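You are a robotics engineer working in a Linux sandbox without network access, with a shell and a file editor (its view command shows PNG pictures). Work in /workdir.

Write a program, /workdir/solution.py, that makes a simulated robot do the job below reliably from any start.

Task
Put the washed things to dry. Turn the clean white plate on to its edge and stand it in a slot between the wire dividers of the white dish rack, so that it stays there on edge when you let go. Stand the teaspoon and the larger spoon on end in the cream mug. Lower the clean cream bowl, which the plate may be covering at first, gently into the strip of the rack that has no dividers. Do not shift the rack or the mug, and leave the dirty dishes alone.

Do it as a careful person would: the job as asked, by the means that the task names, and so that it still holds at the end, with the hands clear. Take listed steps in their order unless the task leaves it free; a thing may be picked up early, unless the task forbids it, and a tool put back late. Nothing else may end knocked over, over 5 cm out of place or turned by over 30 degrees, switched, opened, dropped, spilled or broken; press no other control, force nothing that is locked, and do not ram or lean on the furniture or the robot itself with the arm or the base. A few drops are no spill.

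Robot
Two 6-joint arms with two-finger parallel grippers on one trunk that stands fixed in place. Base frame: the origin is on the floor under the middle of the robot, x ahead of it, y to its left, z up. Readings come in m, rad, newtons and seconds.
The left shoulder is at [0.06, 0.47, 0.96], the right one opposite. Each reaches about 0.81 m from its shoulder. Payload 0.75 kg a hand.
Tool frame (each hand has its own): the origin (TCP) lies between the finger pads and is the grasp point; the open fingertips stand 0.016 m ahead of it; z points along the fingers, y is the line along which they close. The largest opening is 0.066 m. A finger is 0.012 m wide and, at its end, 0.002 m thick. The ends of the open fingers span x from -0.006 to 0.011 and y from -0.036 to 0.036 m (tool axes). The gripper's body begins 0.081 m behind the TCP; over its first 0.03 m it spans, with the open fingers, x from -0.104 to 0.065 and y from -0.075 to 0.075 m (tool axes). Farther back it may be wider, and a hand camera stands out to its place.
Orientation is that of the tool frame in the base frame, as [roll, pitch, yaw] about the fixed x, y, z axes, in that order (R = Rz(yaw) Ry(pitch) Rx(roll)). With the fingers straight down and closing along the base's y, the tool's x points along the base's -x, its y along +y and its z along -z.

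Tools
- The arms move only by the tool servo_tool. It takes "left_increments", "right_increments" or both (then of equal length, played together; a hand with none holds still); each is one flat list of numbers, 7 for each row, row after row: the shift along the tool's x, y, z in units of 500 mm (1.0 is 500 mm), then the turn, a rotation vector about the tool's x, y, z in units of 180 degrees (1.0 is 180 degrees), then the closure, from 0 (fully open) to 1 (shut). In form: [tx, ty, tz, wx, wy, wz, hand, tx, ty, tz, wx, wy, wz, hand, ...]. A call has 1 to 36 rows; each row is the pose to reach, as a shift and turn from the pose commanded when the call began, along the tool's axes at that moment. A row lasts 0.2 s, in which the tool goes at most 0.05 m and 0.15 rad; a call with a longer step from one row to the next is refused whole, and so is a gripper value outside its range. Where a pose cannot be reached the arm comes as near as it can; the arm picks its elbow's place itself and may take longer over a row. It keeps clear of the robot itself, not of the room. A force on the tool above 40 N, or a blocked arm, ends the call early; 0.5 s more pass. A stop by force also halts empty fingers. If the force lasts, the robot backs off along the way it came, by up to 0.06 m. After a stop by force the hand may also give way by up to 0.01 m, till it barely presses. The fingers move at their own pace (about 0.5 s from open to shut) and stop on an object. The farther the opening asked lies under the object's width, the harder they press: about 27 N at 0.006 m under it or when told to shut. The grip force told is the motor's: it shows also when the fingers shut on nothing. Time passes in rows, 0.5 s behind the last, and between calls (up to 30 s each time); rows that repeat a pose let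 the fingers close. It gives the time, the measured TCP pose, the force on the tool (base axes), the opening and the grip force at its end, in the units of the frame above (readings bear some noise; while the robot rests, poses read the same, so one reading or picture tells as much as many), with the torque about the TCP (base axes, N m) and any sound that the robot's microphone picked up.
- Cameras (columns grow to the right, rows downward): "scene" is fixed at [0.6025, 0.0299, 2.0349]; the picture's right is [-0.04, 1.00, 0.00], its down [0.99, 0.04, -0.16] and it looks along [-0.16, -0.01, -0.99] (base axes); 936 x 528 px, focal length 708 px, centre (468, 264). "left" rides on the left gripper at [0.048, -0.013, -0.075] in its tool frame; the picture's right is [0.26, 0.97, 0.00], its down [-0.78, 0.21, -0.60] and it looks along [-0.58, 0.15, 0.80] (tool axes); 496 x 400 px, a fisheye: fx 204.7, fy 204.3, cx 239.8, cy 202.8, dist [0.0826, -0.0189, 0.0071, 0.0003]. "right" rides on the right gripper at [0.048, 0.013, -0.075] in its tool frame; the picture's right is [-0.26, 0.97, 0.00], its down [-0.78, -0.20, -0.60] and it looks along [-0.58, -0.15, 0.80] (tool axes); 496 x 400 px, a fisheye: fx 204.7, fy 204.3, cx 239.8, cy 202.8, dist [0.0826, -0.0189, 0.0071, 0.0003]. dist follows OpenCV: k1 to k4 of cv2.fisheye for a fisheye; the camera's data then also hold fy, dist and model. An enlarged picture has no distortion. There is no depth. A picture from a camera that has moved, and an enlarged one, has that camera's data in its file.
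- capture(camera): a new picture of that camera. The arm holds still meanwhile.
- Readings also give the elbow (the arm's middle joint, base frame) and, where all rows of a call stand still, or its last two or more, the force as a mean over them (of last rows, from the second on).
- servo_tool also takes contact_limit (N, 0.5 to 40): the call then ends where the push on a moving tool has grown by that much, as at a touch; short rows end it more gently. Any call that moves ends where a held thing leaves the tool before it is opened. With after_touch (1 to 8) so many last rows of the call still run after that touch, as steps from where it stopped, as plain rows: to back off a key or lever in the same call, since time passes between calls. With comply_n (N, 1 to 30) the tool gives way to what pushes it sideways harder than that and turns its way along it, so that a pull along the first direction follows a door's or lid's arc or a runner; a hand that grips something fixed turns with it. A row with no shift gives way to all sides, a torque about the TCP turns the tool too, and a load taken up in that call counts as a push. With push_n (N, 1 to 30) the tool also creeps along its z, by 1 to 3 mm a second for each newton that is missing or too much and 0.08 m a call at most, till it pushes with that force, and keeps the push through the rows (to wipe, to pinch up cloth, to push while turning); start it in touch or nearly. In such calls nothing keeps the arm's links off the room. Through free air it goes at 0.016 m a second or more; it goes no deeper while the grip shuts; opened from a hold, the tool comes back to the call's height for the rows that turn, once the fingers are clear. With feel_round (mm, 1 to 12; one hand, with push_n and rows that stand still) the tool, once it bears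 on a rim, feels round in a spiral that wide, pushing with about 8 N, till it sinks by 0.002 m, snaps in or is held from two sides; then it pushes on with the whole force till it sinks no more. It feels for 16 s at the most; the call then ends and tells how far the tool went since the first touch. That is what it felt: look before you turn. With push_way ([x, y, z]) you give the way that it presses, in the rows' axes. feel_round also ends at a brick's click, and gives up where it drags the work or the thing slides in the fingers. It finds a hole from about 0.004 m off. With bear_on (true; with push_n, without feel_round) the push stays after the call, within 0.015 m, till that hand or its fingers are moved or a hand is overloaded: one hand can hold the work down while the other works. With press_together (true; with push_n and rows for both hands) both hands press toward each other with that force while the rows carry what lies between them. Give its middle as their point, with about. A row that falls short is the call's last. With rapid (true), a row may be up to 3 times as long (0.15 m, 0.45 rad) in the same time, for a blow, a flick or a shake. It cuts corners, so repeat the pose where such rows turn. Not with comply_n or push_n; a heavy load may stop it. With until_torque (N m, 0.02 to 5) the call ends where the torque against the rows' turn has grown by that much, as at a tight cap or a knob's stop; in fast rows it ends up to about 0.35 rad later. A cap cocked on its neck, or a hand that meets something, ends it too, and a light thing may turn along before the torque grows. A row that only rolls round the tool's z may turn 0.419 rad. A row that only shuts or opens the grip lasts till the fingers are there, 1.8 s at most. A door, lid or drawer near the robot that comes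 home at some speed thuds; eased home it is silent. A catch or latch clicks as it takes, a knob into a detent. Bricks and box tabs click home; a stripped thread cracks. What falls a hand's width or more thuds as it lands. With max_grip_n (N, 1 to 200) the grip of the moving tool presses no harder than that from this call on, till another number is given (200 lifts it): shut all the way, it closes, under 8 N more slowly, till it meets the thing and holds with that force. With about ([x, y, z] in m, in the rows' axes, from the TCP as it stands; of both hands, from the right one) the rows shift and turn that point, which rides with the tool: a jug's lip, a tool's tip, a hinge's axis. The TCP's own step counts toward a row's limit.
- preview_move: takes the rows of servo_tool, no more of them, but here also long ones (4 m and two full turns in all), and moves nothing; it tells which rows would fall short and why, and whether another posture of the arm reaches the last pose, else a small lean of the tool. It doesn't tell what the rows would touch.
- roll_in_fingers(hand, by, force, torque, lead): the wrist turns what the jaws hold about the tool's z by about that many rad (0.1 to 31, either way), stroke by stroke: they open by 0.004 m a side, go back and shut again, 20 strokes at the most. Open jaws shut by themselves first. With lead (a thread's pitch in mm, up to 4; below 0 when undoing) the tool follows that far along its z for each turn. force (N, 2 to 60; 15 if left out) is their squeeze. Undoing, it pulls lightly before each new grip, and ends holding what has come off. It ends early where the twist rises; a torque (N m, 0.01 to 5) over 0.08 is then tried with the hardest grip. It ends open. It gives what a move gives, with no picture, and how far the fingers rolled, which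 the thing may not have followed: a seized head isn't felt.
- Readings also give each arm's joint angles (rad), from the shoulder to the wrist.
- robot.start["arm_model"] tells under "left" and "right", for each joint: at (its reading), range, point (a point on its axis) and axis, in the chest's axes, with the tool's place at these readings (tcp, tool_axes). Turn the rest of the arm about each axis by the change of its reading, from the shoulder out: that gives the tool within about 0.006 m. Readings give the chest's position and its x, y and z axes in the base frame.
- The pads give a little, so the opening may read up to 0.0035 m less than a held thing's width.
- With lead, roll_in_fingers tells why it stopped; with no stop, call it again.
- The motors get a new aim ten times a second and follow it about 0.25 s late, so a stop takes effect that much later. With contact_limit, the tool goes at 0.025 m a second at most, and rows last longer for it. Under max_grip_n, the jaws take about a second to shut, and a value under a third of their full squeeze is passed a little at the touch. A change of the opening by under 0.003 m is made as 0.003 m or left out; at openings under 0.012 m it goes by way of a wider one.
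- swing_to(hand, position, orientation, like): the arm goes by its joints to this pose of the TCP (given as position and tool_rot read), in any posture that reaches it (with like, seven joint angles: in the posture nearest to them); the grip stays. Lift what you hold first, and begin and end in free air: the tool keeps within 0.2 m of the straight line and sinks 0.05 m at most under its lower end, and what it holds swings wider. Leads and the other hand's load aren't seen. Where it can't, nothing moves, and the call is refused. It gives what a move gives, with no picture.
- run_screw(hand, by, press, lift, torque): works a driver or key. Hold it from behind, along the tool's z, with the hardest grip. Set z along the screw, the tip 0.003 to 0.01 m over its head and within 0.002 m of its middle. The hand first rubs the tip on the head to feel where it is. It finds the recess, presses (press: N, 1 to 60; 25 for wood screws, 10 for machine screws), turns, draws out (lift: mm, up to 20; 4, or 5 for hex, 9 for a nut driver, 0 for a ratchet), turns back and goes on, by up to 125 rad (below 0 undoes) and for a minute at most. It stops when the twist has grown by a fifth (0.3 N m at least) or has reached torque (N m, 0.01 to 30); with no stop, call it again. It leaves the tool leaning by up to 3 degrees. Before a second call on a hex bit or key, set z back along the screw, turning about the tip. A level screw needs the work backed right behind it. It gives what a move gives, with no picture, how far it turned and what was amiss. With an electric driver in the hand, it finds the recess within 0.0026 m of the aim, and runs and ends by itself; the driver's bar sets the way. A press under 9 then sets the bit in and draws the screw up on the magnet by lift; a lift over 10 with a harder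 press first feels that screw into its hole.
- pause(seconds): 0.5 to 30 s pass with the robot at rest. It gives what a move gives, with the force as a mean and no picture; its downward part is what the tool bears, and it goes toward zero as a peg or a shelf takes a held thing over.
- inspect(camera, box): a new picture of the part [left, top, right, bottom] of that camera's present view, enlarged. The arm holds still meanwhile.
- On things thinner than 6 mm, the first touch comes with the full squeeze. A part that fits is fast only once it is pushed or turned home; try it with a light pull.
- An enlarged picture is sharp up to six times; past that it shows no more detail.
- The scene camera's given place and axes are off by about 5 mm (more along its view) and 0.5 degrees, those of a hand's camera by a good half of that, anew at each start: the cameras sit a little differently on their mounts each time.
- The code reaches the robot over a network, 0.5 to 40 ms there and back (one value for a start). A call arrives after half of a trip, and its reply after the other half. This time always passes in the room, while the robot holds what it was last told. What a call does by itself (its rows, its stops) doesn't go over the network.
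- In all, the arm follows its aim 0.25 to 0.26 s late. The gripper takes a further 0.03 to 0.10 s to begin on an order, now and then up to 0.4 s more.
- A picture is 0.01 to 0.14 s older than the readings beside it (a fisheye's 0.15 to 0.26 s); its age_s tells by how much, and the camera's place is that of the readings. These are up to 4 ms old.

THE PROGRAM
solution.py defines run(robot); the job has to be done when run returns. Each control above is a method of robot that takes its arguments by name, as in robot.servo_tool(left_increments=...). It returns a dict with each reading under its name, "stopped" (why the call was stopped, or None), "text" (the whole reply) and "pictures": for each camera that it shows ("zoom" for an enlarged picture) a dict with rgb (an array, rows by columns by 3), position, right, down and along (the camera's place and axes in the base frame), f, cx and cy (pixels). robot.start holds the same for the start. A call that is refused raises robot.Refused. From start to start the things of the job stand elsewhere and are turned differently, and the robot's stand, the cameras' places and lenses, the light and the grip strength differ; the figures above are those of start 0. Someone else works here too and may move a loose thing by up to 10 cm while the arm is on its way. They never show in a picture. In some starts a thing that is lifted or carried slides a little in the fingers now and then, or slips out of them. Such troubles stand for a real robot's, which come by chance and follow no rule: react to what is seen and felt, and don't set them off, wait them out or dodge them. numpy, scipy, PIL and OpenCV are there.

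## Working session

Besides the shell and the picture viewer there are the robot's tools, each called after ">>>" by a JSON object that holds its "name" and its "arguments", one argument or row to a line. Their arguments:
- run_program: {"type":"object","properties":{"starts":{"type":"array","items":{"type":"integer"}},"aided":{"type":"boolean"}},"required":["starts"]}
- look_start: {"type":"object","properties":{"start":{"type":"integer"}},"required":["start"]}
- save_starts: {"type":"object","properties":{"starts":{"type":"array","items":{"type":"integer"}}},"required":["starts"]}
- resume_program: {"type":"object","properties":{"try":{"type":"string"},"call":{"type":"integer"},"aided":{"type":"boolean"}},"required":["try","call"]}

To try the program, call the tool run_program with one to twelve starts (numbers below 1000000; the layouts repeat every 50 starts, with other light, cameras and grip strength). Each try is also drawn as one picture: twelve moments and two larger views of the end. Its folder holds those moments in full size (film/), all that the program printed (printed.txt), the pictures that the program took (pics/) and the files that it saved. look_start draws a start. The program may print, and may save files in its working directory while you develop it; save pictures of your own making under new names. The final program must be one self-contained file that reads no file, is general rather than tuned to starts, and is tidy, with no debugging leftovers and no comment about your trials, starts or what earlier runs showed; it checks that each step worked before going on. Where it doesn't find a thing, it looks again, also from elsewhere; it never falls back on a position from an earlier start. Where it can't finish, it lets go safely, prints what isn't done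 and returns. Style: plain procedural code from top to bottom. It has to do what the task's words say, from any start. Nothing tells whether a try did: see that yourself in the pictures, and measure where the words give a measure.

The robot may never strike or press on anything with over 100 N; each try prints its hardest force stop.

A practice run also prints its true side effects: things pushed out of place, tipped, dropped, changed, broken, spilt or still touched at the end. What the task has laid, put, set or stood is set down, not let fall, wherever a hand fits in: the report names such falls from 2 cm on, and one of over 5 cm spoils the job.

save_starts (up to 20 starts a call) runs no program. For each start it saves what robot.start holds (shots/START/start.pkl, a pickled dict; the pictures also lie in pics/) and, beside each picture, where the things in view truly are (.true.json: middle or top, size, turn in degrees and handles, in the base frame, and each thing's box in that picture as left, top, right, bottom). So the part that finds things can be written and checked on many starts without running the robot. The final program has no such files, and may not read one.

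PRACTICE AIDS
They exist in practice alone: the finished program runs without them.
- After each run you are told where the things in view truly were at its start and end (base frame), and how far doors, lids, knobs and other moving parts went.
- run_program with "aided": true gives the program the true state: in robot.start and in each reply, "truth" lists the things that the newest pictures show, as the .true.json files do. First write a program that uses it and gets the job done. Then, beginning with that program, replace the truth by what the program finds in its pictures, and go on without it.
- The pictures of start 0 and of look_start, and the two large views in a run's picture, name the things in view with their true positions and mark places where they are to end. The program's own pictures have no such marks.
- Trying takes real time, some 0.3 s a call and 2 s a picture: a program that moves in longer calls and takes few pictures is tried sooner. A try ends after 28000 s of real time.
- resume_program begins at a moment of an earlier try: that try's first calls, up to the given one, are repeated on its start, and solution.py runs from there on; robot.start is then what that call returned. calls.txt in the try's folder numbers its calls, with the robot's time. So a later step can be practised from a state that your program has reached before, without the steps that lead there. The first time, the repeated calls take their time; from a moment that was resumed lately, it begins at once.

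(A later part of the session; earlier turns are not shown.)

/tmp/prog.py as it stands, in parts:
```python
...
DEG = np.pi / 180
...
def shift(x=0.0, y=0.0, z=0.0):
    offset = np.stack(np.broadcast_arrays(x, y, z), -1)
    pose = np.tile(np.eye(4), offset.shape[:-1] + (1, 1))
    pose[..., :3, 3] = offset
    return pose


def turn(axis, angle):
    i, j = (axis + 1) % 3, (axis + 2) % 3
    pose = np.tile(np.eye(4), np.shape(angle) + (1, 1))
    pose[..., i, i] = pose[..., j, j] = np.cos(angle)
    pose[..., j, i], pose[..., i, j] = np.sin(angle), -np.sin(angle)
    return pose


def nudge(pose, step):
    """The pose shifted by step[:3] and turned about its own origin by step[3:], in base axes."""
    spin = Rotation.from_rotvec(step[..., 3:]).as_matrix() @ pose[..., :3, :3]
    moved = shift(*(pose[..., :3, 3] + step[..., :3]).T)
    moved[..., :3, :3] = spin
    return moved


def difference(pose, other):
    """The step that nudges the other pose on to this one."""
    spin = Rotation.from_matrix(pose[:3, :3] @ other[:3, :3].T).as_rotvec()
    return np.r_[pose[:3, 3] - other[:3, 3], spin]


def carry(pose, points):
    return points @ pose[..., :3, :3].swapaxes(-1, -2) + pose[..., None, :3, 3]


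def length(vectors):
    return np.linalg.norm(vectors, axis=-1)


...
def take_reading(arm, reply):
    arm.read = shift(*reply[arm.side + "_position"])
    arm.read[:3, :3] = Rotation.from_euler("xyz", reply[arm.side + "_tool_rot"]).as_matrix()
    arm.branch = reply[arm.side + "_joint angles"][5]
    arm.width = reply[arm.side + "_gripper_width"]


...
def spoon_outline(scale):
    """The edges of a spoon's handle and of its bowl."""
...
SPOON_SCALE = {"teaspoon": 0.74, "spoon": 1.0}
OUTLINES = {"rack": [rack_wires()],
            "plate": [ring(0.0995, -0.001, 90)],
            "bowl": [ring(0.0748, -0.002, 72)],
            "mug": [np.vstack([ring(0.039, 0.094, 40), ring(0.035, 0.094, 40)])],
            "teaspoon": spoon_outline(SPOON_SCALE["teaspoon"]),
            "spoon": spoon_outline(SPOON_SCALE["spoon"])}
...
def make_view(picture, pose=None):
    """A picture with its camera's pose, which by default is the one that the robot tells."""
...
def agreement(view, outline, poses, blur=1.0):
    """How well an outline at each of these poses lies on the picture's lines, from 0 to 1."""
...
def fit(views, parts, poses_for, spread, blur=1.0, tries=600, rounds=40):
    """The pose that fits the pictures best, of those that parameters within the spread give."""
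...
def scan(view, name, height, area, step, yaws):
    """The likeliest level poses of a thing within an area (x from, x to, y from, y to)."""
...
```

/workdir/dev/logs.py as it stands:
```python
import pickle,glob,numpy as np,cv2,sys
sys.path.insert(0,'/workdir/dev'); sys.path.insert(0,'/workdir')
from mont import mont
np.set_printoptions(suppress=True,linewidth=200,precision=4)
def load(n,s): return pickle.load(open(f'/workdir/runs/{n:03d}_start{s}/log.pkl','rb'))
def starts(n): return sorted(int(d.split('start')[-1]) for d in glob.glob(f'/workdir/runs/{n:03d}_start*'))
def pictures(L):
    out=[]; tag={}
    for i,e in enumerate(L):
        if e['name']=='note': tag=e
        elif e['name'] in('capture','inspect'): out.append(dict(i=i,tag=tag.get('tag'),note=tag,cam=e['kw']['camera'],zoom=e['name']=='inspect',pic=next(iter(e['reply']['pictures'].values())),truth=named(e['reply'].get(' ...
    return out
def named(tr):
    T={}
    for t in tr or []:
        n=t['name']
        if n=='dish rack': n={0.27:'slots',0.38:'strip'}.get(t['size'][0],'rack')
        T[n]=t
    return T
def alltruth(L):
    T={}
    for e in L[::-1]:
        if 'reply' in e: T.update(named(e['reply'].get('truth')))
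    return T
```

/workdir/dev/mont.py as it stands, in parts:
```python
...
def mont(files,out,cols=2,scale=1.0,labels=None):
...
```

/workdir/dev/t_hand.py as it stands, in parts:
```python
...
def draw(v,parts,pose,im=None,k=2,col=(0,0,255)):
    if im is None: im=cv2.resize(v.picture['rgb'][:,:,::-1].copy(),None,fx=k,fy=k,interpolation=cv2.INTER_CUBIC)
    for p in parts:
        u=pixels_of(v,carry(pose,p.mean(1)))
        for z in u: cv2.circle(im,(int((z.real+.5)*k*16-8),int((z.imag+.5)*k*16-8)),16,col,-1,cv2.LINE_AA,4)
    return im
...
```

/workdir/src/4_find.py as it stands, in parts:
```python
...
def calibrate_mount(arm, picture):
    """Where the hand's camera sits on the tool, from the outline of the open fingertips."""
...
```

>>> {"name": "run_program", "arguments": {
  "starts": [1,9,16,25,30,37],
  "aided": true
}}

```text
start 1: the program ran to its end; ended at 25 s after 18 calls; force stops 0; side effects: none; picture: runs/012_start1/film.png
truly, at the start (base frame, m): side plate middle [0.46, 0.38, 0.972], turned -90.0 degrees; teaspoon middle [0.37, -0.32, 0.907], turned -180.0 degrees; spoon middle [0.309, -0.345, 0.909], turned -180.0 degrees; cereal bowl middle [0.46, 0.38, 0.934], turned -90.0 degrees; dish rack top [0.485, -0.015, 0.924], turned 85.0 degrees; spray bottle trigger middle [0.364, 0.661, 1.125], turned to -0.0 degrees (shut 0.0, open 20.0); spray bottle middle [0.4, 0.655, 1.035], turned -10.0 degrees; mug middle [0.48, -0.318, 0.947], turned -90.0 degrees; kitchen scale tare button middle [0.299, 0.765, 0.919], slid to -0.0 (shut 0.0, open 0.002); dish cloth middle [0.39, -0.747, 0.904], its own corners [[0.253, -0.63, 0.903], [0.267, -0.881, 0.904], [0.526, -0.867, 0.905], [0.509, -0.611, 0.903]], 100%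 lying open; front ring knob middle [0.613, -0.359, 0.913], turned to 0.0 degrees (shut 0.0, open 270.0); kitchen scale middle [0.385, 0.82, 0.909], turned -90.0 degrees; kettle switch middle [0.596, 0.718, 0.938], turned to 0.0 degrees (shut 0.0, open 14.0)
truly, at the end (base frame, m): side plate middle [0.46, 0.38, 0.972], turned -90.0 degrees; dish rack top [0.351, -0.044, 0.924], turned 85.0 degrees; teaspoon middle [0.37, -0.32, 0.907], turned -180.0 degrees; spoon middle [0.309, -0.345, 0.909], turned -180.0 degrees; cereal bowl middle [0.46, 0.38, 0.934], turned -90.0 degrees; dish rack top [0.485, -0.015, 0.924], turned 85.0 degrees; mug middle [0.48, -0.318, 0.947], turned -90.0 degrees; spray bottle trigger middle [0.364, 0.661, 1.125], turned to -0.0 degrees (shut 0.0, open 20.0); spray bottle middle [0.4, 0.655, 1.035], turned -10.0 degrees; front ring knob middle [0.613, -0.359, 0.913], turned to 0.0 degrees (shut 0.0, open 270.0); dish rack middle [0.402, -0.008, 0.963], turned 85.0 degrees; back ring knob middle [0.613, -0.239, 0.913], turned to 0.0 degrees (shut 0.0, open 270.0); cooker hood low fan button middle [0.604, -0.428, 1.562], slid to -0.0 (shut 0.0, open 0.002)
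truly, parts that move: spray bottle trigger turns from 0 (shut) to 20 (open) degrees: -0 at the start, -0 to -0 on the way, -0 at the end; kitchen scale tare button slides from 0 (shut) to 2 (open) mm: -0 at the start, -0 to -0 on the way, -0 at the end; front ring knob turns from 0 (shut) to 270 (open) degrees: 0 at the start, 0 to 0 on the way, 0 at the end; kettle switch turns from 0 (shut) to 14 (open) degrees: 0 at the start, 0 to 0 on the way, 0 at the end; back ring knob turns from 0 (shut) to 270 (open) degrees: 0 at the start, 0 to 0 on the way, 0 at the end; cooker hood low fan button slides from 0 (shut) to 2 (open) mm: -0 at the start, -0 to -0 on the way, -0 at the end

start 9: the program ran to its end; ended at 21 s after 17 calls; force stops 0; side effects: none; picture: runs/012_start9/film.png
truly, at the start (base frame, m): side plate middle [0.56, 0.38, 0.972], turned -90.0 degrees; dish rack top [0.548, 0.04, 0.924], turned -90.0 degrees; teaspoon middle [0.578, -0.284, 0.907], turned -138.0 degrees; drying mug top [0.613, -0.39, 0.907], turned -95.0 degrees; spoon middle [0.409, -0.345, 0.909], turned -180.0 degrees; cereal bowl middle [0.56, 0.38, 0.934], turned -90.0 degrees; dish rack top [0.417, 0.0, 0.924], turned -90.0 degrees; spray bottle trigger middle [0.464, 0.661, 1.125], turned to -0.0 degrees (shut 0.0, open 20.0); spray bottle middle [0.5, 0.655, 1.035], turned -10.0 degrees; dishwasher program dial middle [0.363, -0.413, 0.782], turned to 0.0 degrees (shut 0.0, open 240.0); mug middle [0.611, -0.408, 0.947], turned -95.0 degrees; kitchen scale tare button middle [0.399, 0.765, 0.919], slid to -0.0 (shut 0.0, open 0.002); dish cloth middle [0.49, -0.747, 0.904], its own corners [[0.353, -0.63, 0.903], [0.367, -0.881, 0.904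], [0.626, -0.867, 0.905], [0.609, -0.611, 0.903]], 100% lying open
truly, at the end (base frame, m): side plate middle [0.56, 0.38, 0.972], turned -90.0 degrees; dish rack top [0.548, 0.04, 0.924], turned -90.0 degrees; teaspoon middle [0.578, -0.284, 0.907], turned -138.0 degrees; drying mug top [0.613, -0.39, 0.907], turned -95.0 degrees; spoon middle [0.409, -0.345, 0.909], turned -180.0 degrees; cereal bowl middle [0.56, 0.38, 0.934], turned -90.0 degrees; dish rack top [0.417, 0.0, 0.924], turned -90.0 degrees; spray bottle trigger middle [0.464, 0.661, 1.125], turned to -0.0 degrees (shut 0.0, open 20.0); mug middle [0.611, -0.408, 0.947], turned -95.0 degrees; spray bottle middle [0.5, 0.655, 1.035], turned -10.0 degrees; front ring knob middle [0.713, -0.359, 0.913], turned to 0.0 degrees (shut 0.0, open 270.0); dish rack middle [0.5, 0.0, 0.963], turned -90.0 degrees; back ring knob middle [0.713, -0.239, 0.913], turned to 0.0 degrees (shut 0.0, open 270.0); cooker hood light button middle [0.704, -0.378, 1.562], slid to -0.0 (shut 0.0, open 0.002)
truly, parts that move: spray bottle trigger turns from 0 (shut) to 20 (open) degrees: -0 at the start, -0 to -0 on the way, -0 at the end; dishwasher program dial turns from 0 (shut) to 240 (open) degrees: 0 at the start, 0 to 0 on the way, 0 at the end; kitchen scale tare button slides from 0 (shut) to 2 (open) mm: -0 at the start, -0 to -0 on the way, -0 at the end; front ring knob turns from 0 (shut) to 270 (open) degrees: 0 at the start, 0 to 0 on the way, 0 at the end; back ring knob turns from 0 (shut) to 270 (open) degrees: 0 at the start, 0 to 0 on the way, 0 at the end; cooker hood light button slides from 0 (shut) to 2 (open) mm: -0 at the start, -0 to -0 on the way, -0 at the end

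start 16: the program ran to its end; ended at 26 s after 18 calls; force stops 0; side effects: none; picture: runs/012_start16/film.png
truly, at the start (base frame, m): side plate middle [0.46, 0.33, 0.972], turned -90.0 degrees; dish rack top [0.44, -0.021, 0.924], turned -89.0 degrees; teaspoon middle [0.359, -0.5, 0.907], turned 102.0 degrees; spoon middle [0.309, -0.395, 0.909], turned -180.0 degrees; cereal bowl middle [0.46, 0.33, 0.934], turned -90.0 degrees; dish rack top [0.31, -0.064, 0.924], turned -89.0 degrees; spray bottle trigger middle [0.364, 0.611, 1.125], turned to -0.0 degrees (shut 0.0, open 20.0); spray bottle middle [0.4, 0.605, 1.035], turned -10.0 degrees; mug middle [0.485, -0.403, 0.947], turned -12.0 degrees; kitchen scale tare button middle [0.299, 0.715, 0.919], slid to -0.0 (shut 0.0, open 0.002); dishwasher program dial middle [0.263, -0.463, 0.782], turned to 0.0 degrees (shut 0.0, open 240.0); dishwasher power button middle [0.272, -0.405, 0.776], slid to -0.0 (shut 0.0, open 0.002); kitchen scale middle [0.385, 0.77, 0.909], turned -90.0 degrees; front ring knob middle [0.613, -0.409, 0.913], turned to 0.0 degrees (shut 0.0, open 270.0); kettle switch middle [0.596, 0.668, 0.938], turned to 0.0 degrees (shut 0.0, open 14.0); dish cloth middle [0.39, -0.797, 0.904], its own corners [[0.253, -0.68, 0.903], [0.267, -0.931, 0.904], [0.526, -0.917, 0.905], [0.509, -0.661, 0.903]], 100% lying open
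truly, at the end (base frame, m): side plate middle [0.46, 0.33, 0.972], turned -90.0 degrees; dish rack top [0.44, -0.021, 0.924], turned -89.0 degrees; teaspoon middle [0.359, -0.5, 0.907], turned 102.0 degrees; spoon middle [0.309, -0.395, 0.909], turned -180.0 degrees; cereal bowl middle [0.46, 0.33, 0.934], turned -90.0 degrees; dish rack top [0.31, -0.064, 0.924], turned -89.0 degrees; mug middle [0.485, -0.403, 0.947], turned -12.0 degrees; spray bottle trigger middle [0.364, 0.611, 1.125], turned to -0.0 degrees (shut 0.0, open 20.0); spray bottle middle [0.4, 0.605, 1.035], turned -10.0 degrees; dish rack middle [0.393, -0.062, 0.963], turned -89.0 degrees; front ring knob middle [0.613, -0.409, 0.913], turned to 0.0 degrees (shut 0.0, open 270.0)
truly, parts that move: spray bottle trigger turns from 0 (shut) to 20 (open) degrees: -0 at the start, -0 to -0 on the way, -0 at the end; kitchen scale tare button slides from 0 (shut) to 2 (open) mm: -0 at the start, -0 to -0 on the way, -0 at the end; dishwasher program dial turns from 0 (shut) to 240 (open) degrees: 0 at the start, 0 to 0 on the way, 0 at the end; dishwasher power button slides from 0 (shut) to 2 (open) mm: -0 at the start, -0 to -0 on the way, -0 at the end; front ring knob turns from 0 (shut) to 270 (open) degrees: 0 at the start, 0 to 0 on the way, 0 at the end; kettle switch turns from 0 (shut) to 14 (open) degrees: 0 at the start, 0 to 0 on the way, 0 at the end; back ring knob turns from 0 (shut) to 270 (open) degrees: 0 at the start, 0 to 0 on the way, 0 at the end

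start 25: the program ran to its end; ended at 26 s after 18 calls; force stops 0; side effects: none; picture: runs/012_start25/film.png
truly, at the start (base frame, m): side plate middle [0.46, 0.38, 0.972], turned -90.0 degrees; dish rack top [0.346, -0.027, 0.919], turned 84.0 degrees; teaspoon middle [0.37, -0.32, 0.907], turned -180.0 degrees; drying mug top [0.48, -0.3, 0.907], turned -90.0 degrees; spoon middle [0.309, -0.345, 0.909], turned -180.0 degrees; cereal bowl middle [0.46, 0.38, 0.934], turned -90.0 degrees; dish rack top [0.481, -0.001, 0.93], turned 84.0 degrees; spray bottle trigger middle [0.364, 0.661, 1.125], turned to -0.0 degrees (shut 0.0, open 20.0); spray bottle middle [0.4, 0.655, 1.035], turned -10.0 degrees; mug middle [0.48, -0.318, 0.947], turned -90.0 degrees; kitchen scale tare button middle [0.299, 0.765, 0.919], slid to -0.0 (shut 0.0, open 0.002); dish cloth middle [0.39, -0.747, 0.904], its own corners [[0.253, -0.63, 0.903], [0.267, -0.881, 0.904], [0.526, -0.867, 0.905], [0.509, -0.611, 0.903]], 100% lying open; front ring knob middle [0.613, -0.359, 0.913], turned to 0.0 degrees (shut 0.0, open 270.0); kitchen scale middle [0.385, 0.82, 0.909], turned -90.0 degrees; kettle switch middle [0.596, 0.718, 0.938], turned to 0.0 degrees (shut 0.0, open 14.0)
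truly, at the end (base frame, m): side plate middle [0.46, 0.38, 0.972], turned -90.0 degrees; dish rack top [0.346, -0.027, 0.919], turned 84.0 degrees; teaspoon middle [0.37, -0.32, 0.907], turned -180.0 degrees; drying mug top [0.48, -0.3, 0.907], turned -90.0 degrees; spoon middle [0.309, -0.345, 0.909], turned -180.0 degrees; cereal bowl middle [0.46, 0.38, 0.934], turned -90.0 degrees; dish rack top [0.481, -0.001, 0.93], turned 84.0 degrees; spray bottle trigger middle [0.364, 0.661, 1.125], turned to -0.0 degrees (shut 0.0, open 20.0); mug middle [0.48, -0.318, 0.947], turned -90.0 degrees; spray bottle middle [0.4, 0.655, 1.035], turned -10.0 degrees; front ring knob middle [0.613, -0.359, 0.913], turned to 0.0 degrees (shut 0.0, open 270.0); dish rack middle [0.396, 0.006, 0.963], turned 84.0 degrees; back ring knob middle [0.613, -0.239, 0.913], turned to 0.0 degrees (shut 0.0, open 270.0)
truly, parts that move: spray bottle trigger turns from 0 (shut) to 20 (open) degrees: -0 at the start, -0 to -0 on the way, -0 at the end; kitchen scale tare button slides from 0 (shut) to 2 (open) mm: -0 at the start, -0 to -0 on the way, -0 at the end; front ring knob turns from 0 (shut) to 270 (open) degrees: 0 at the start, 0 to 0 on the way, 0 at the end; kettle switch turns from 0 (shut) to 14 (open) degrees: 0 at the start, 0 to 0 on the way, 0 at the end; dishwasher program dial turns from 0 (shut) to 240 (open) degrees: 0 at the start, 0 to 0 on the way, 0 at the end; back ring knob turns from 0 (shut) to 270 (open) degrees: 0 at the start, 0 to 0 on the way, 0 at the end

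start 30: the program ran to its end; ended at 23 s after 18 calls; force stops 0; side effects: none; picture: runs/012_start30/film.png
truly, at the start (base frame, m): side plate middle [0.51, 0.33, 0.972], turned -90.0 degrees; dish rack top [0.498, -0.01, 0.924], turned -90.0 degrees; teaspoon middle [0.463, -0.325, 0.907], turned -162.0 degrees; drying mug top [0.533, -0.448, 0.907], turned -74.0 degrees; spoon middle [0.359, -0.395, 0.909], turned -180.0 degrees; cereal bowl middle [0.51, 0.33, 0.934], turned -90.0 degrees; dish rack top [0.367, -0.05, 0.924], turned -90.0 degrees; spray bottle middle [0.45, 0.605, 1.035], turned -10.0 degrees; mug middle [0.538, -0.465, 0.947], turned -74.0 degrees; kitchen scale tare button middle [0.349, 0.715, 0.919], slid to -0.0 (shut 0.0, open 0.002); dishwasher program dial middle [0.313, -0.463, 0.782], turned to 0.0 degrees (shut 0.0, open 240.0); kitchen scale middle [0.435, 0.77, 0.909], turned -90.0 degrees; dish cloth middle [0.44, -0.797, 0.904], its own corners [[0.303, -0.68, 0.903], [0.317, -0.931, 0.904], [0.576, -0.917, 0.905], [0.559, -0.661, 0.903]], 100% lying open; front ring knob middle [0.663, -0.409, 0.913], turned to 0.0 degrees (shut 0.0, open 270.0)
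truly, at the end (base frame, m): side plate middle [0.51, 0.33, 0.972], turned -90.0 degrees; dish rack top [0.498, -0.01, 0.924], turned -90.0 degrees; teaspoon middle [0.463, -0.325, 0.907], turned -162.0 degrees; drying mug top [0.533, -0.448, 0.907], turned -74.0 degrees; spoon middle [0.359, -0.395, 0.909], turned -180.0 degrees; cereal bowl middle [0.51, 0.33, 0.934], turned -90.0 degrees; dish rack top [0.367, -0.05, 0.924], turned -90.0 degrees; spray bottle trigger middle [0.414, 0.611, 1.125], turned to -0.0 degrees (shut 0.0, open 20.0); mug middle [0.538, -0.465, 0.947], turned -74.0 degrees; spray bottle middle [0.45, 0.605, 1.035], turned -10.0 degrees; front ring knob middle [0.663, -0.409, 0.913], turned to 0.0 degrees (shut 0.0, open 270.0); dish rack middle [0.45, -0.05, 0.963], turned -90.0 degrees; back ring knob middle [0.663, -0.289, 0.913], turned to 0.0 degrees (shut 0.0, open 270.0)
truly, parts that move: kitchen scale tare button slides from 0 (shut) to 2 (open) mm: -0 at the start, -0 to -0 on the way, -0 at the end; dishwasher program dial turns from 0 (shut) to 240 (open) degrees: 0 at the start, 0 to 0 on the way, 0 at the end; front ring knob turns from 0 (shut) to 270 (open) degrees: 0 at the start, 0 to 0 on the way, 0 at the end; dishwasher power button slides from 0 (shut) to 2 (open) mm: -0 at the start, -0 to -0 on the way, -0 at the end; spray bottle trigger turns from 0 (shut) to 20 (open) degrees: -0 at the start, -0 to -0 on the way, -0 at the end; back ring knob turns from 0 (shut) to 270 (open) degrees: 0 at the start, 0 to 0 on the way, 0 at the end

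start 37: the program ran to its end; ended at 21 s after 17 calls; force stops 0; side effects: none; picture: runs/012_start37/film.png
truly, at the start (base frame, m): side plate middle [0.46, 0.38, 0.972], turned -90.0 degrees; dish rack top [0.433, 0.077, 0.924], turned -90.0 degrees; teaspoon middle [0.334, -0.276, 0.907], turned -10.0 degrees; drying mug top [0.503, -0.365, 0.907], turned -126.0 degrees; spoon middle [0.309, -0.345, 0.909], turned -180.0 degrees; cereal bowl middle [0.46, 0.38, 0.934], turned -90.0 degrees; dish rack top [0.302, 0.036, 0.924], turned -90.0 degrees; mug middle [0.493, -0.38, 0.947], turned -126.0 degrees; dish rack middle [0.385, 0.037, 0.963], turned -90.0 degrees; dishwasher program dial middle [0.263, -0.413, 0.782], turned to 0.0 degrees (shut 0.0, open 240.0); dish cloth middle [0.39, -0.747, 0.904], its own corners [[0.253, -0.63, 0.903], [0.267, -0.881, 0.904], [0.526, -0.867, 0.905], [0.509, -0.611, 0.903]], 100% lying open; dishwasher power button middle [0.272, -0.355, 0.776], slid to -0.0 (shut 0.0, open 0.002); front ring knob middle [0.613, -0.359, 0.913], turned to 0.0 degrees (shut 0.0, open 270.0); dishwasher start button middle [0.272, -0.691, 0.776], slid to -0.0 (shut 0.0, open 0.002)
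truly, at the end (base frame, m): side plate middle [0.46, 0.38, 0.972], turned -90.0 degrees; dish rack top [0.433, 0.077, 0.924], turned -90.0 degrees; teaspoon middle [0.334, -0.276, 0.907], turned -10.0 degrees; drying mug top [0.503, -0.365, 0.907], turned -126.0 degrees; spoon middle [0.309, -0.345, 0.909], turned -180.0 degrees; cereal bowl middle [0.46, 0.38, 0.934], turned -90.0 degrees; dish rack top [0.302, 0.036, 0.924], turned -90.0 degrees; spray bottle trigger middle [0.364, 0.661, 1.125], turned to -0.0 degrees (shut 0.0, open 20.0); spray bottle middle [0.4, 0.655, 1.035], turned -10.0 degrees; mug middle [0.493, -0.38, 0.947], turned -126.0 degrees; dish rack middle [0.385, 0.037, 0.963], turned -90.0 degrees; kettle lid middle [0.705, 0.733, 1.115], turned to -0.0 degrees (shut 0.0, open 82.0); kettle switch middle [0.596, 0.718, 0.938], turned to 0.0 degrees (shut 0.0, open 14.0); front ring knob middle [0.613, -0.359, 0.913], turned to 0.0 degrees (shut 0.0, open 270.0); back ring knob middle [0.613, -0.239, 0.913], turned to 0.0 degrees (shut 0.0, open 270.0)
truly, parts that move: dishwasher program dial turns from 0 (shut) to 240 (open) degrees: 0 at the start, 0 to 0 on the way, 0 at the end; dishwasher power button slides from 0 (shut) to 2 (open) mm: -0 at the start, -0 to -0 on the way, -0 at the end; front ring knob turns from 0 (shut) to 270 (open) degrees: 0 at the start, 0 to 0 on the way, 0 at the end; dishwasher start button slides from 0 (shut) to 2 (open) mm: -0 at the start, -0 to -0 on the way, -0 at the end; spray bottle trigger turns from 0 (shut) to 20 (open) degrees: -0 at the start, -0 to -0 on the way, -0 at the end; kettle lid turns from 0 (shut) to 82 (open) degrees: -0 at the start, -0 to -0 on the way, -0 at the end; back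 ring knob turns from 0 (shut) to 270 (open) degrees: 0 at the start, 0 to 0 on the way, 0 at the end; kettle switch turns from 0 (shut) to 14 (open) degrees: 0 at the start, 0 to 0 on the way, 0 at the end
```

```bash
cd /workdir; cat > dev/t_find.py <<'E'
import sys,time; sys.path.insert(0,'/workdir/dev')
from t_hand import *
H={'plate':[.982,.92],'bowl':[.968],'mug':[.9],'teaspoon':[.9],'spoon':[.9]}
TN={'plate':'side plate','bowl':'cereal bowl','mug':'drying mug'}
ims=[]; zs=[]
for n,s in [(12,s) for s in starts(12)]:
    L=load(n,s); P=pictures(L); d=L[0]['reply']; T=alltruth(L)
    if 'drying mug' not in T: T['drying mug']={'top':np.array(T['mug']['centre'])-carry(turn(Z,T['mug']['yaw']*DEG),np.array([[.018,0,0]]))[0]}
    z=make_view(P[0]['pic'])
    C=scan(z,'rack',.9,(.25,.7,-.35,.35),.004,np.arange(0,360,2)*DEG)
    R=[fit([z],OUTLINES['rack'],lambda x:nudge(c,x.T),[.03,.03,.03,.12,.12,.08],2,4000,100) for c in C]; rack,sc=max(R,key=lambda r:r[1])
    print(s,'scene',rack[:3,3],np.degrees(rack[2,:2]),np.round([r[1] for r in R],2))
    if length(rack[2,:2])<.04: rack=shift(*rack[:2,3],.9)@turn(Z,np.arctan2(rack[1,0],rack[0,0]))
    for h in('left','right'):
        arm=SimpleNamespace(side=h); take_reading(arm,d); m=calibrate_mount(arm,d['pictures'][h])
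        for p in P:
            if p['cam']!=h: continue
            rd=p['note']['read']; v=make_view(p['pic'],m)
            if p['zoom']: zs.append(p['pic']['rgb'][:,:,::-1].copy()); continue
            if p['tag'][-1]=='0':
                Tt,sc=fit([v],OUTLINES['rack'],lambda x:np.linalg.inv(nudge(rd,x.T))@rack,[.025]*3+[.12]*3,1.5,12000,100)
                e=difference(rack@np.linalg.inv(Tt),rd); print('  ',p['tag'],round(sc,2),(e[:3]*1000).round(1),np.degrees(e[3:]).round(1)); continue
            v.pose=nudge(rd,e)@m; im=draw(v,OUTLINES['rack'],rack,col=(255,0,0))
            for name in H:
                t=time.time(); R=[]
                area=(.15,.72,.1,.65) if h=='left' else (.15,.72,-.65,-.1)
                for z in H[name]:
                    for c in scan(v,name,z,area,.002 if name not in('plate','bowl') else .003,np.arange(0,360,3)*DEG if 'spoon' in name else [0]):
                        R.append(fit([v],OUTLINES[name],lambda x:c@shift(*x[:3])@turn(Z,x[3]),[.008,.008,.015,.08],1,300,30))
                R.sort(key=lambda r:-r[1]); tr=T[TN.get(name,name)]; c=np.array(tr.get('top',tr.get('centre')))[:2]
                good=[r for r in R if length(r[0][:2,3]-c)<.02 and name!='bowl']; bad=[r for r in R if length(r[0][:2,3]-c)>=.02 or name=='bowl']
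                print('      ',h,name,'good %.2f'%good[0][1] if good else '',((good[0][0][:3,3]-np.r_[c,H[name][0]])*1000).round() if good else '','bad %.2f'%bad[0][1],bad[0][0][:2,3].round(2))
                if good: draw(v,OUTLINES[name],good[0][0],im)
            ims.append(im[:520])
mont(ims,'/workdir/view/a.png',3,.62); mont(zs,'/workdir/view/b.png',4,.7)
E
time python3 dev/t_find.py | awk '/good/||!/^      /{print;next}{printf "%s %s %s;",$1,$2,$4}'
```

```text
1 scene [ 0.3952 -0.0103  0.9114] [0.1798 0.2578] [0.74 0.55 0.59 0.55]
   left 0 0.78 [ -6.1 -11.3   2.2] [ 3.6 -1.2  3.1]
       left plate good 0.66 [-4. -9.  5.] bad 0.31 [0.36 0.55]
left bowl 0.25;left mug 0.32;left teaspoon 0.43;left spoon 0.47;   right 0 0.78 [-13.4   1.    0.7] [ 2.8 -1.5  2.9]
right plate 0.30;right bowl 0.28;       right mug good 0.69 [-18.  -0.   5.] bad 0.38 [ 0.49 -0.37]
right teaspoon 0.42;right spoon 0.28;9 scene [ 0.5011 -0.0055  0.8925] [-1.2666  1.3981] [0.76 0.76 0.76 0.45]
   left 0 0.64 [-1.2 -7.8 -0.6] [ 3.1 -0.6 -5.9]
       left plate good 0.68 [ 3. -1.  3.] bad 0.32 [0.52 0.13]
left bowl 0.28;left mug 0.35;left teaspoon 0.45;left spoon 0.43;   right 0 0.72 [-1.  -5.1  1.2] [1.1 2.8 3.1]
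right plate 0.30;right bowl 0.35;       right mug good 0.69 [-1. -9.  0.] bad 0.26 [ 0.3  -0.51]
       right teaspoon good 0.41 [-6. -8.  7.] bad 0.42 [ 0.68 -0.55]
       right spoon good 0.48 [ -3. -17.   7.] bad 0.45 [ 0.44 -0.18]
16 scene [ 0.3886 -0.0534  0.8958] [-0.419   0.6589] [0.57 0.57 0.45 0.49]
   left 0 0.68 [-12.2   9.8   0.4] [-3.4  3.8 -1.3]
       left plate good 0.26 [ -8.  14. -47.] bad 0.66 [0.44 0.35]
left bowl 0.34;left mug 0.51;left teaspoon 0.45;left spoon 0.42;   right 0 0.77 [-4.2 17.7  2.9] [-1.9 -1.2 -3.7]
right plate 0.37;right bowl 0.31;       right mug good 0.61 [-1. 18.  5.] bad 0.35 [ 0.54 -0.55]
right teaspoon 0.44;       right spoon good 0.46 [ 3. 16. -8.] bad 0.42 [ 0.35 -0.2 ]
25 scene [0.4169 0.0029 0.9032] [-3.019  -2.4591] [0.27 0.28 0.26 0.54]
   left 0 0.75 [ 17.2 -11.    5. ] [ 2.6  0.3 -0.1]
       left plate good 0.68 [18. -5.  7.] bad 0.28 [0.36 0.63]
left bowl 0.30;left mug 0.35;left teaspoon 0.44;left spoon 0.47;   right 0 0.69 [25.  -7.2  4.8] [-0.8  1.3 -2.4]
right plate 0.31;right bowl 0.31;       right mug good 0.25 [-8. -8. -8.] bad 0.64 [ 0.5 -0.3]
right teaspoon 0.44;right spoon 0.41;30 scene [ 0.4619 -0.0484  0.9076] [0.3628 0.2378] [0.54 0.41 0.23 0.24]
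   left 0 0.63 [14.2  8.  -1.5] [-1.5  1.3  0.8]
       left plate good 0.69 [12.  5. -2.] bad 0.33 [0.43 0.64]
left bowl 0.31;left mug 0.37;left teaspoon 0.48;left spoon 0.46;   right 0 0.77 [ 9.  10.5  2.3] [ 0.   1.2 -2.5]
right plate 0.40;right bowl 0.29;       right mug good 0.65 [8. 2. 1.] bad 0.33 [ 0.39 -0.11]
       right teaspoon good 0.51 [ 4. -1.  7.] bad 0.37 [ 0.2  -0.54]
       right spoon good 0.48 [ 5.  1. 14.] bad 0.46 [ 0.52 -0.24]
37 scene [0.3828 0.0429 0.8973] [-0.242  -0.2746] [0.61 0.6  0.37 0.38]
   left 0 0.7 [-1.9  6.9  1.3] [ 0.6 -1.6  1.7]
       left plate good 0.72 [ 3. -1.  2.] bad 0.34 [0.49 0.1 ]
left bowl 0.37;left mug 0.34;left teaspoon 0.45;left spoon 0.46;   right 0 0.73 [-7.6 15.7  5.2] [1.2 0.9 2.7]
right plate 0.42;right bowl 0.34;       right mug good 0.66 [-6.  9.  5.] bad 0.32 [ 0.31 -0.12]
right teaspoon 0.39;       right spoon good 0.44 [-6.  3.  7.] bad 0.39 [ 0.32 -0.14]
real	0m33.253s
user	0m32.264s
sys	0m0.799s
```

View /workdir/view/a.png

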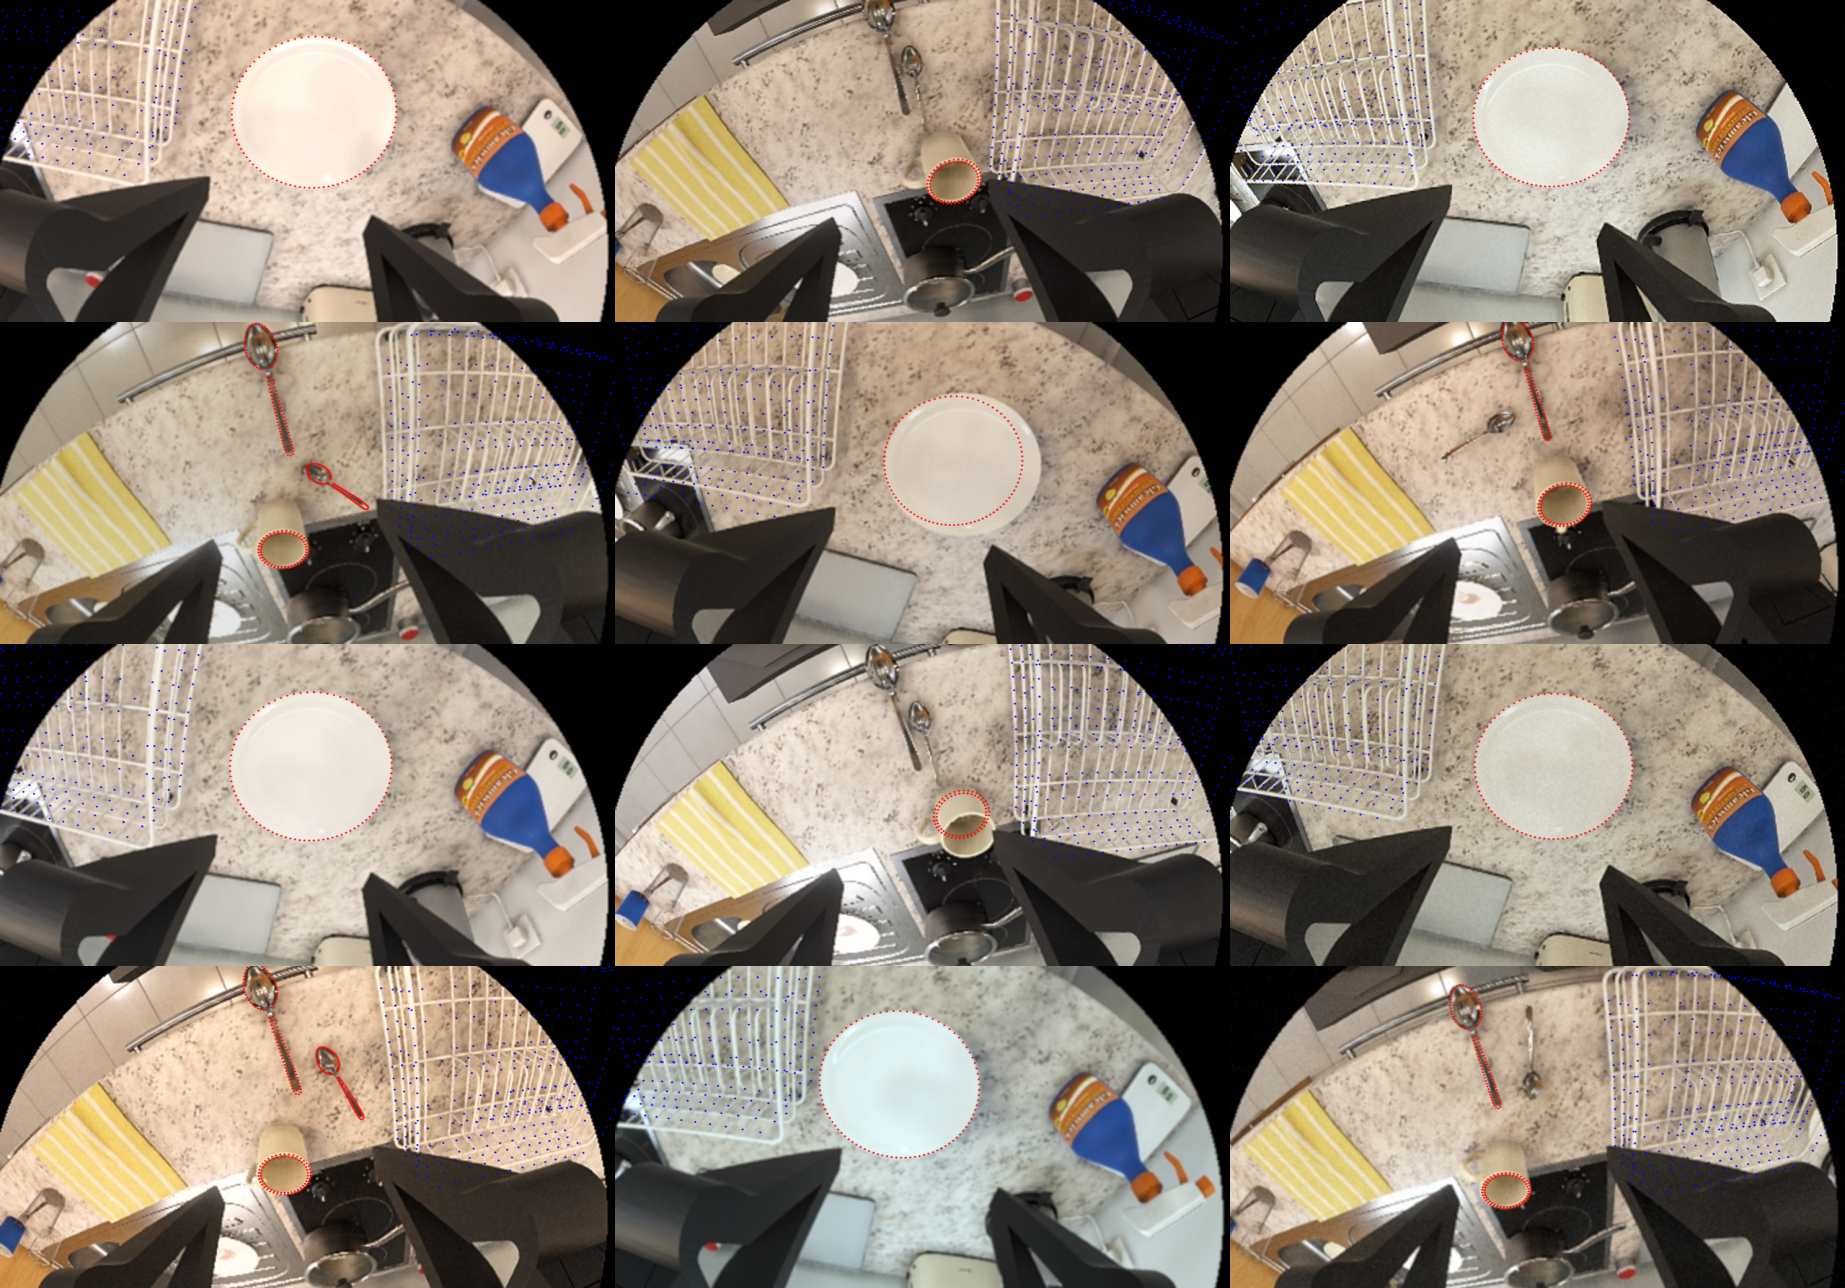

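View /workdir/view/b.png

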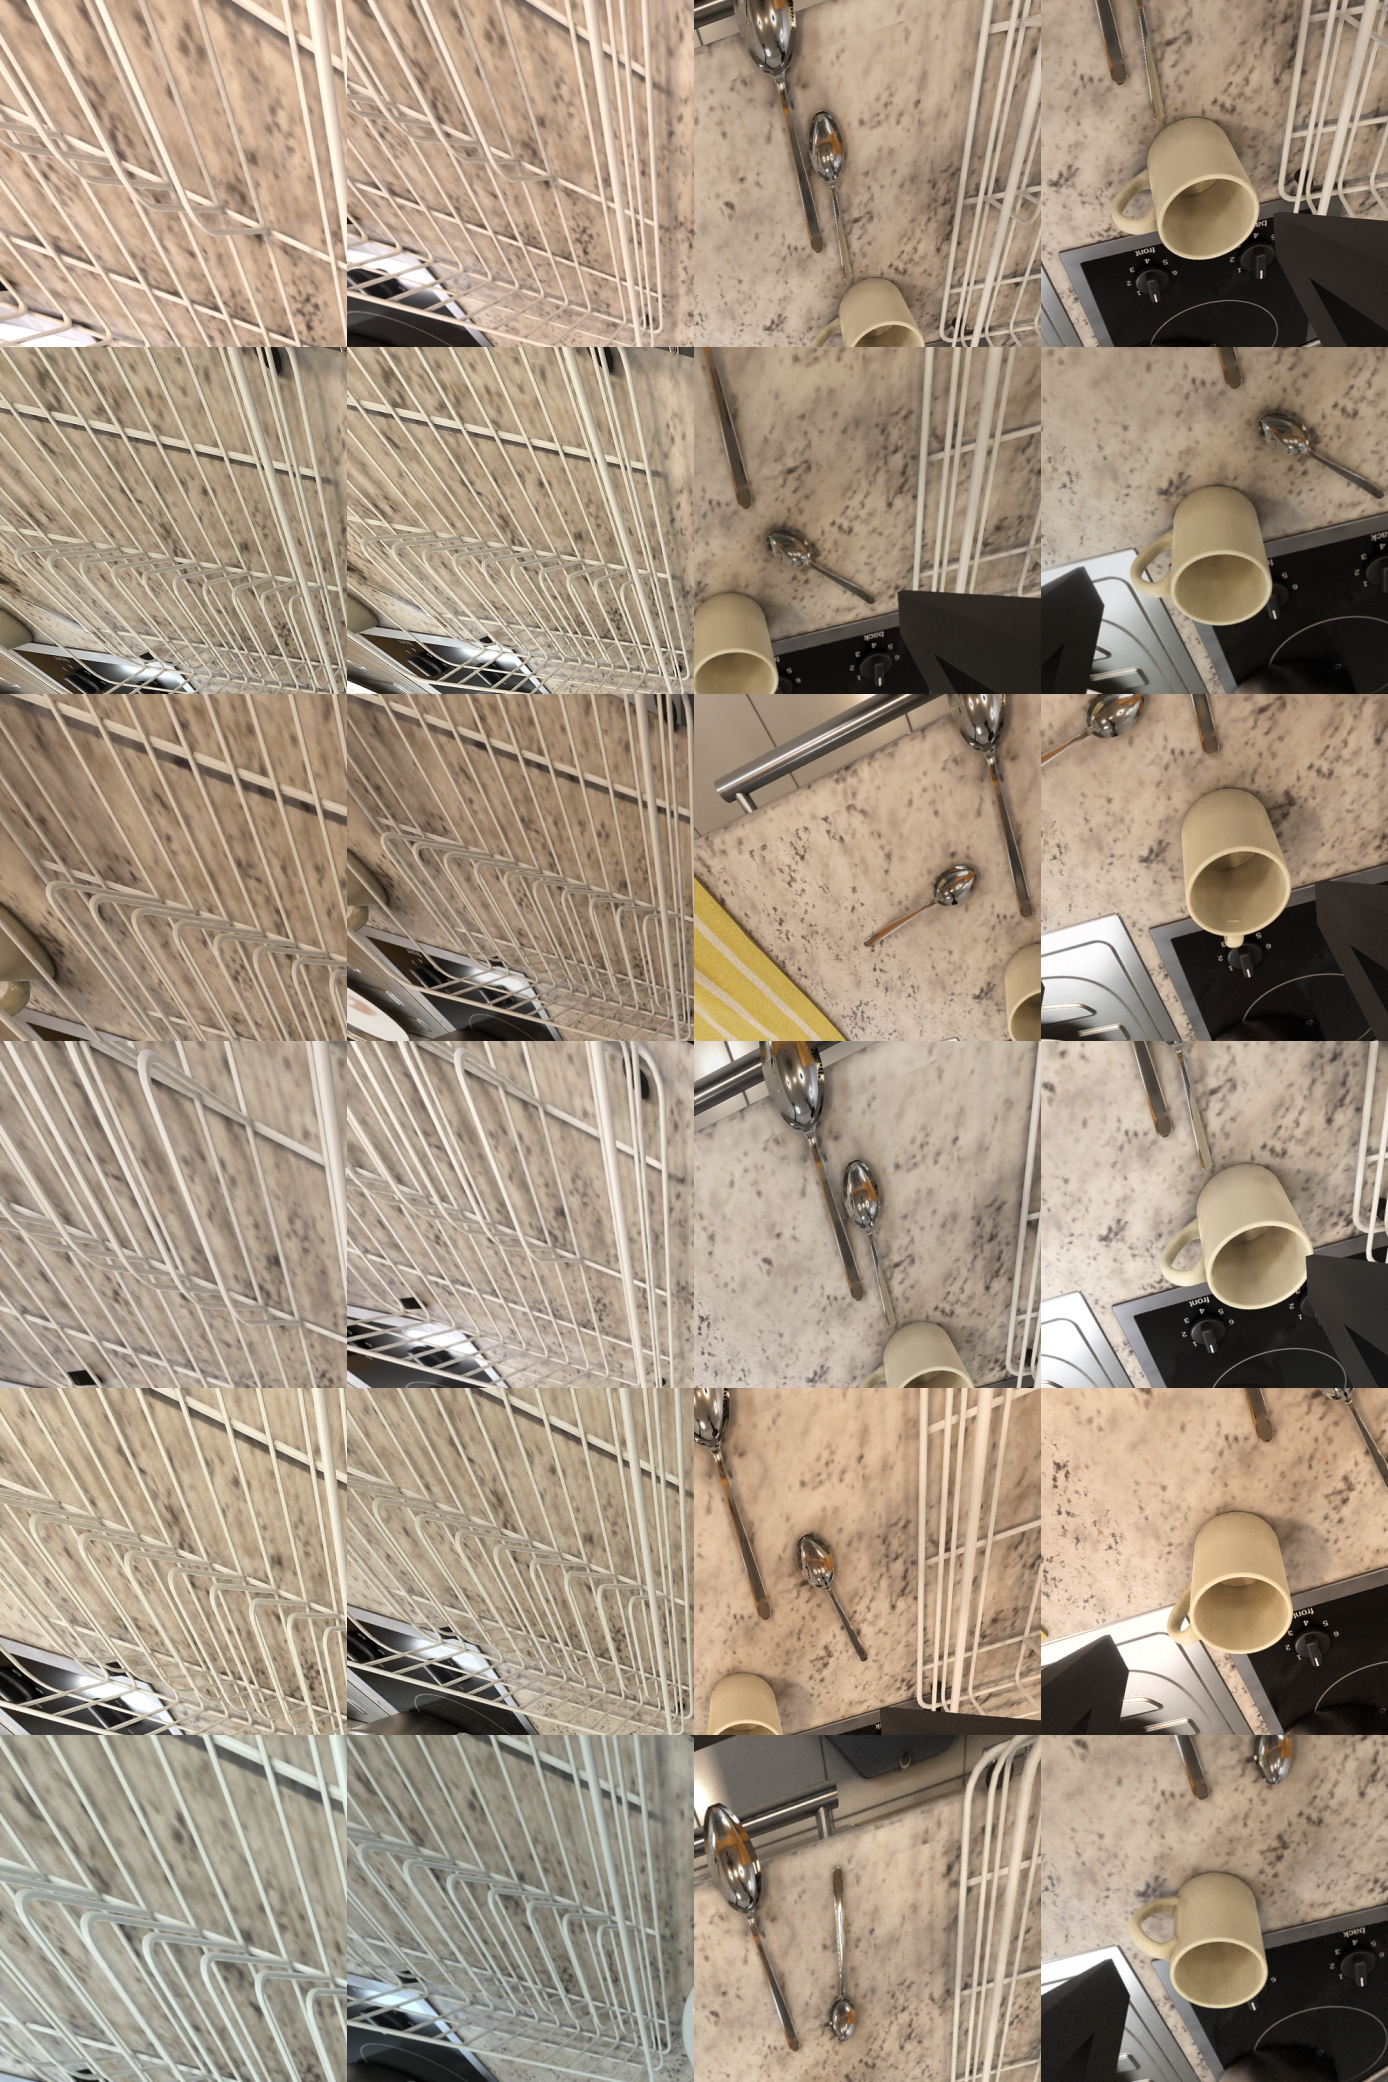

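```bash
cd /workdir; cat > dev/mkset.py <<'E'
import sys,time; sys.path.insert(0,'/workdir/dev')
from t_hand import *
out=[]
for n,s in [(12,s) for s in starts(12)]+[(11,4),(11,11)]:
    L=load(n,s); P=pictures(L); d=L[0]['reply']; T=alltruth(L)
    z=make_view(P[0]['pic'])
    C=scan(z,'rack',.9,(.25,.7,-.35,.35),.004,np.arange(0,360,2)*DEG)
    rack,sc=max([fit([z],OUTLINES['rack'],lambda x:nudge(c,x.T),[.03,.03,.03,.12,.12,.08],2,4000,100) for c in C],key=lambda r:r[1])
    if length(rack[2,:2])<.04: rack=shift(*rack[:2,3],.9)@turn(Z,np.arctan2(rack[1,0],rack[0,0]))
    tr=shift(*T['strip']['top'][:2],.9)@turn(Z,(T['strip']['yaw']+90)*DEG)@shift(.083)
    fix=tr@np.linalg.inv(shift(*rack[:2,3],.9)@turn(Z,np.arctan2(rack[1,0],rack[0,0]))); rack=fix@rack
    for h in('left','right'):
        arm=SimpleNamespace(side=h); take_reading(arm,d); m=calibrate_mount(arm,d['pictures'][h])
        for p in P:
            if p['cam']!=h: continue
            rd=p['note'].get('read',None) if 'read' in p['note'] else rd; v=make_view(p['pic'],m)
            if p['tag'][-1]=='0':
                Tt,sc=fit([v],OUTLINES['rack'],lambda x:np.linalg.inv(nudge(rd,x.T))@rack,[.025]*3+[.12]*3,1.5,12000,100); e=difference(rack@np.linalg.inv(Tt),rd); continue
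            out.append(dict(s=s,h=h,tag=p['tag'],pic=p['pic'],pose=nudge(rd,e)@m,rack=rack,T=T))
pickle.dump(out,open('/workdir/dev/set1.pkl','wb'))
E
python3 dev/mkset.py; cat > dev/t_spoon.py <<'E'
import sys,time; sys.path.insert(0,'/workdir/dev')
from t_hand import *
D=pickle.load(open('/workdir/dev/set1.pkl','rb'))
for n in SPOON_SCALE:
    h,b=spoon_outline(SPOON_SCALE[n]); w=b[:,1]-b[:,0]; across=abs(w[:,1])>.45*length(w)
    OUTLINES[n]=[h,b[across],b[~across]]
for e in D:
    if e['h']=='left' or e['tag'] in('mug zoom','right 2'): continue
    v=make_view(e['pic'],e['pose']); print(e['s'],e['tag'],end=': ')
    for name in SPOON_SCALE:
        tr=e['T'][name]; c0=shift(*tr['centre'][:2],.9)@turn(Z,tr['yaw']*DEG); zoom='zoom' in e['tag']
        f=lambda c:fit([v],OUTLINES[name],lambda x:c@shift(*x[:3])@turn(Z,x[3]),[.012,.012,.015,.08],1,1000,30)
        C=scan(v,name,.9,(.15,.72,-.65,-.1),.002,np.arange(0,360,3)*DEG); ok=[length(difference(c,c0)[:2])<.02 and abs(difference(c,c0)[5])<.2 for c in C]
        g=f(c0); R=[f(c)[1] for c,o in zip(C,ok) if not o]
        print(name,'rank',ok.index(True) if any(ok) else '-','true %.2f'%g[1],np.round([agreement(v,p,g[0])[0] for p in OUTLINES[name]],2),'false %.2f'%max(R+[0]),end=' | ')
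    print()
E
time python3 dev/t_spoon.py
```

```text
1 right 1: teaspoon rank 3 true 0.39 [0.3  0.63 0.53] false 0.39 | spoon rank - true 0.38 [0.54 0.37 0.34] false 0.38 | 
1 teaspoon zoom: teaspoon rank - true 0.49 [0.46 0.54 0.6 ] false 0.44 | spoon rank - true 0.47 [0.47 0.45 0.55] false 0.39 | 
9 right 1: teaspoon rank 1 true 0.40 [0.5  0.37 0.38] false 0.42 | spoon rank 1 true 0.43 [0.59 0.53 0.36] false 0.42 | 
9 teaspoon zoom: teaspoon rank 1 true 0.41 [0.5  0.38 0.43] false 0.33 | spoon rank - true 0.10 [0.59 0.   0.  ] false 0.33 | 
16 right 1: teaspoon rank 2 true 0.50 [0.5  0.51 0.49] false 0.39 | spoon rank 0 true 0.41 [0.64 0.46 0.35] false 0.37 | 
16 teaspoon zoom: teaspoon rank 2 true 0.53 [0.51 0.61 0.52] false 0.28 | spoon rank - true 0.42 [0.52 0.4  0.41] false 0.35 | 
25 right 1: teaspoon rank 2 true 0.42 [0.38 0.53 0.48] false 0.37 | spoon rank 2 true 0.40 [0.57 0.41 0.35] false 0.41 | 
25 teaspoon zoom: teaspoon rank 3 true 0.52 [0.5  0.53 0.61] false 0.36 | spoon rank - true 0.48 [0.51 0.48 0.47] false 0.35 | 
30 right 1: teaspoon rank 1 true 0.45 [0.63 0.57 0.38] false 0.31 | spoon rank 0 true 0.43 [0.61 0.55 0.35] false 0.40 | 
30 teaspoon zoom: teaspoon rank 0 true 0.47 [0.54 0.54 0.44] false 0.45 | spoon rank - true 0.29 [0.48 0.34 0.24] false 0.34 | 
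37 right 1: teaspoon rank - true 0.40 [0.39 0.55 0.37] false 0.40 | spoon rank 0 true 0.41 [0.63 0.37 0.36] false 0.38 | 
37 teaspoon zoom: teaspoon rank - true 0.44 [0.44 0.44 0.44] false 0.39 | spoon rank - true 0.45 [0.58 0.43 0.43] false 0.37 | 
4 right 1: teaspoon rank 0 true 0.54 [0.6  0.58 0.51] false 0.37 | spoon rank - true 0.12 [0.73 0.   0.  ] false 0.39 | 
4 right 1 zoom: teaspoon rank 0 true 0.52 [0.51 0.52 0.54] false 0.47 | spoon rank - true 0.47 [0.68 0.42 0.43] false 0.42 | 
11 right 1: teaspoon rank - true 0.17 [0.   0.45 0.57] false 0.49 | spoon rank - true 0.11 [0.68 0.   0.  ] false 0.40 | 
11 right 1 zoom: teaspoon rank - true 0.41 [0.56 0.38 0.39] false 0.38 | spoon rank - true 0.39 [0.49 0.34 0.49] false 0.47 | 
real	0m17.540s
user	0m17.592s
sys	0m0.206s
```

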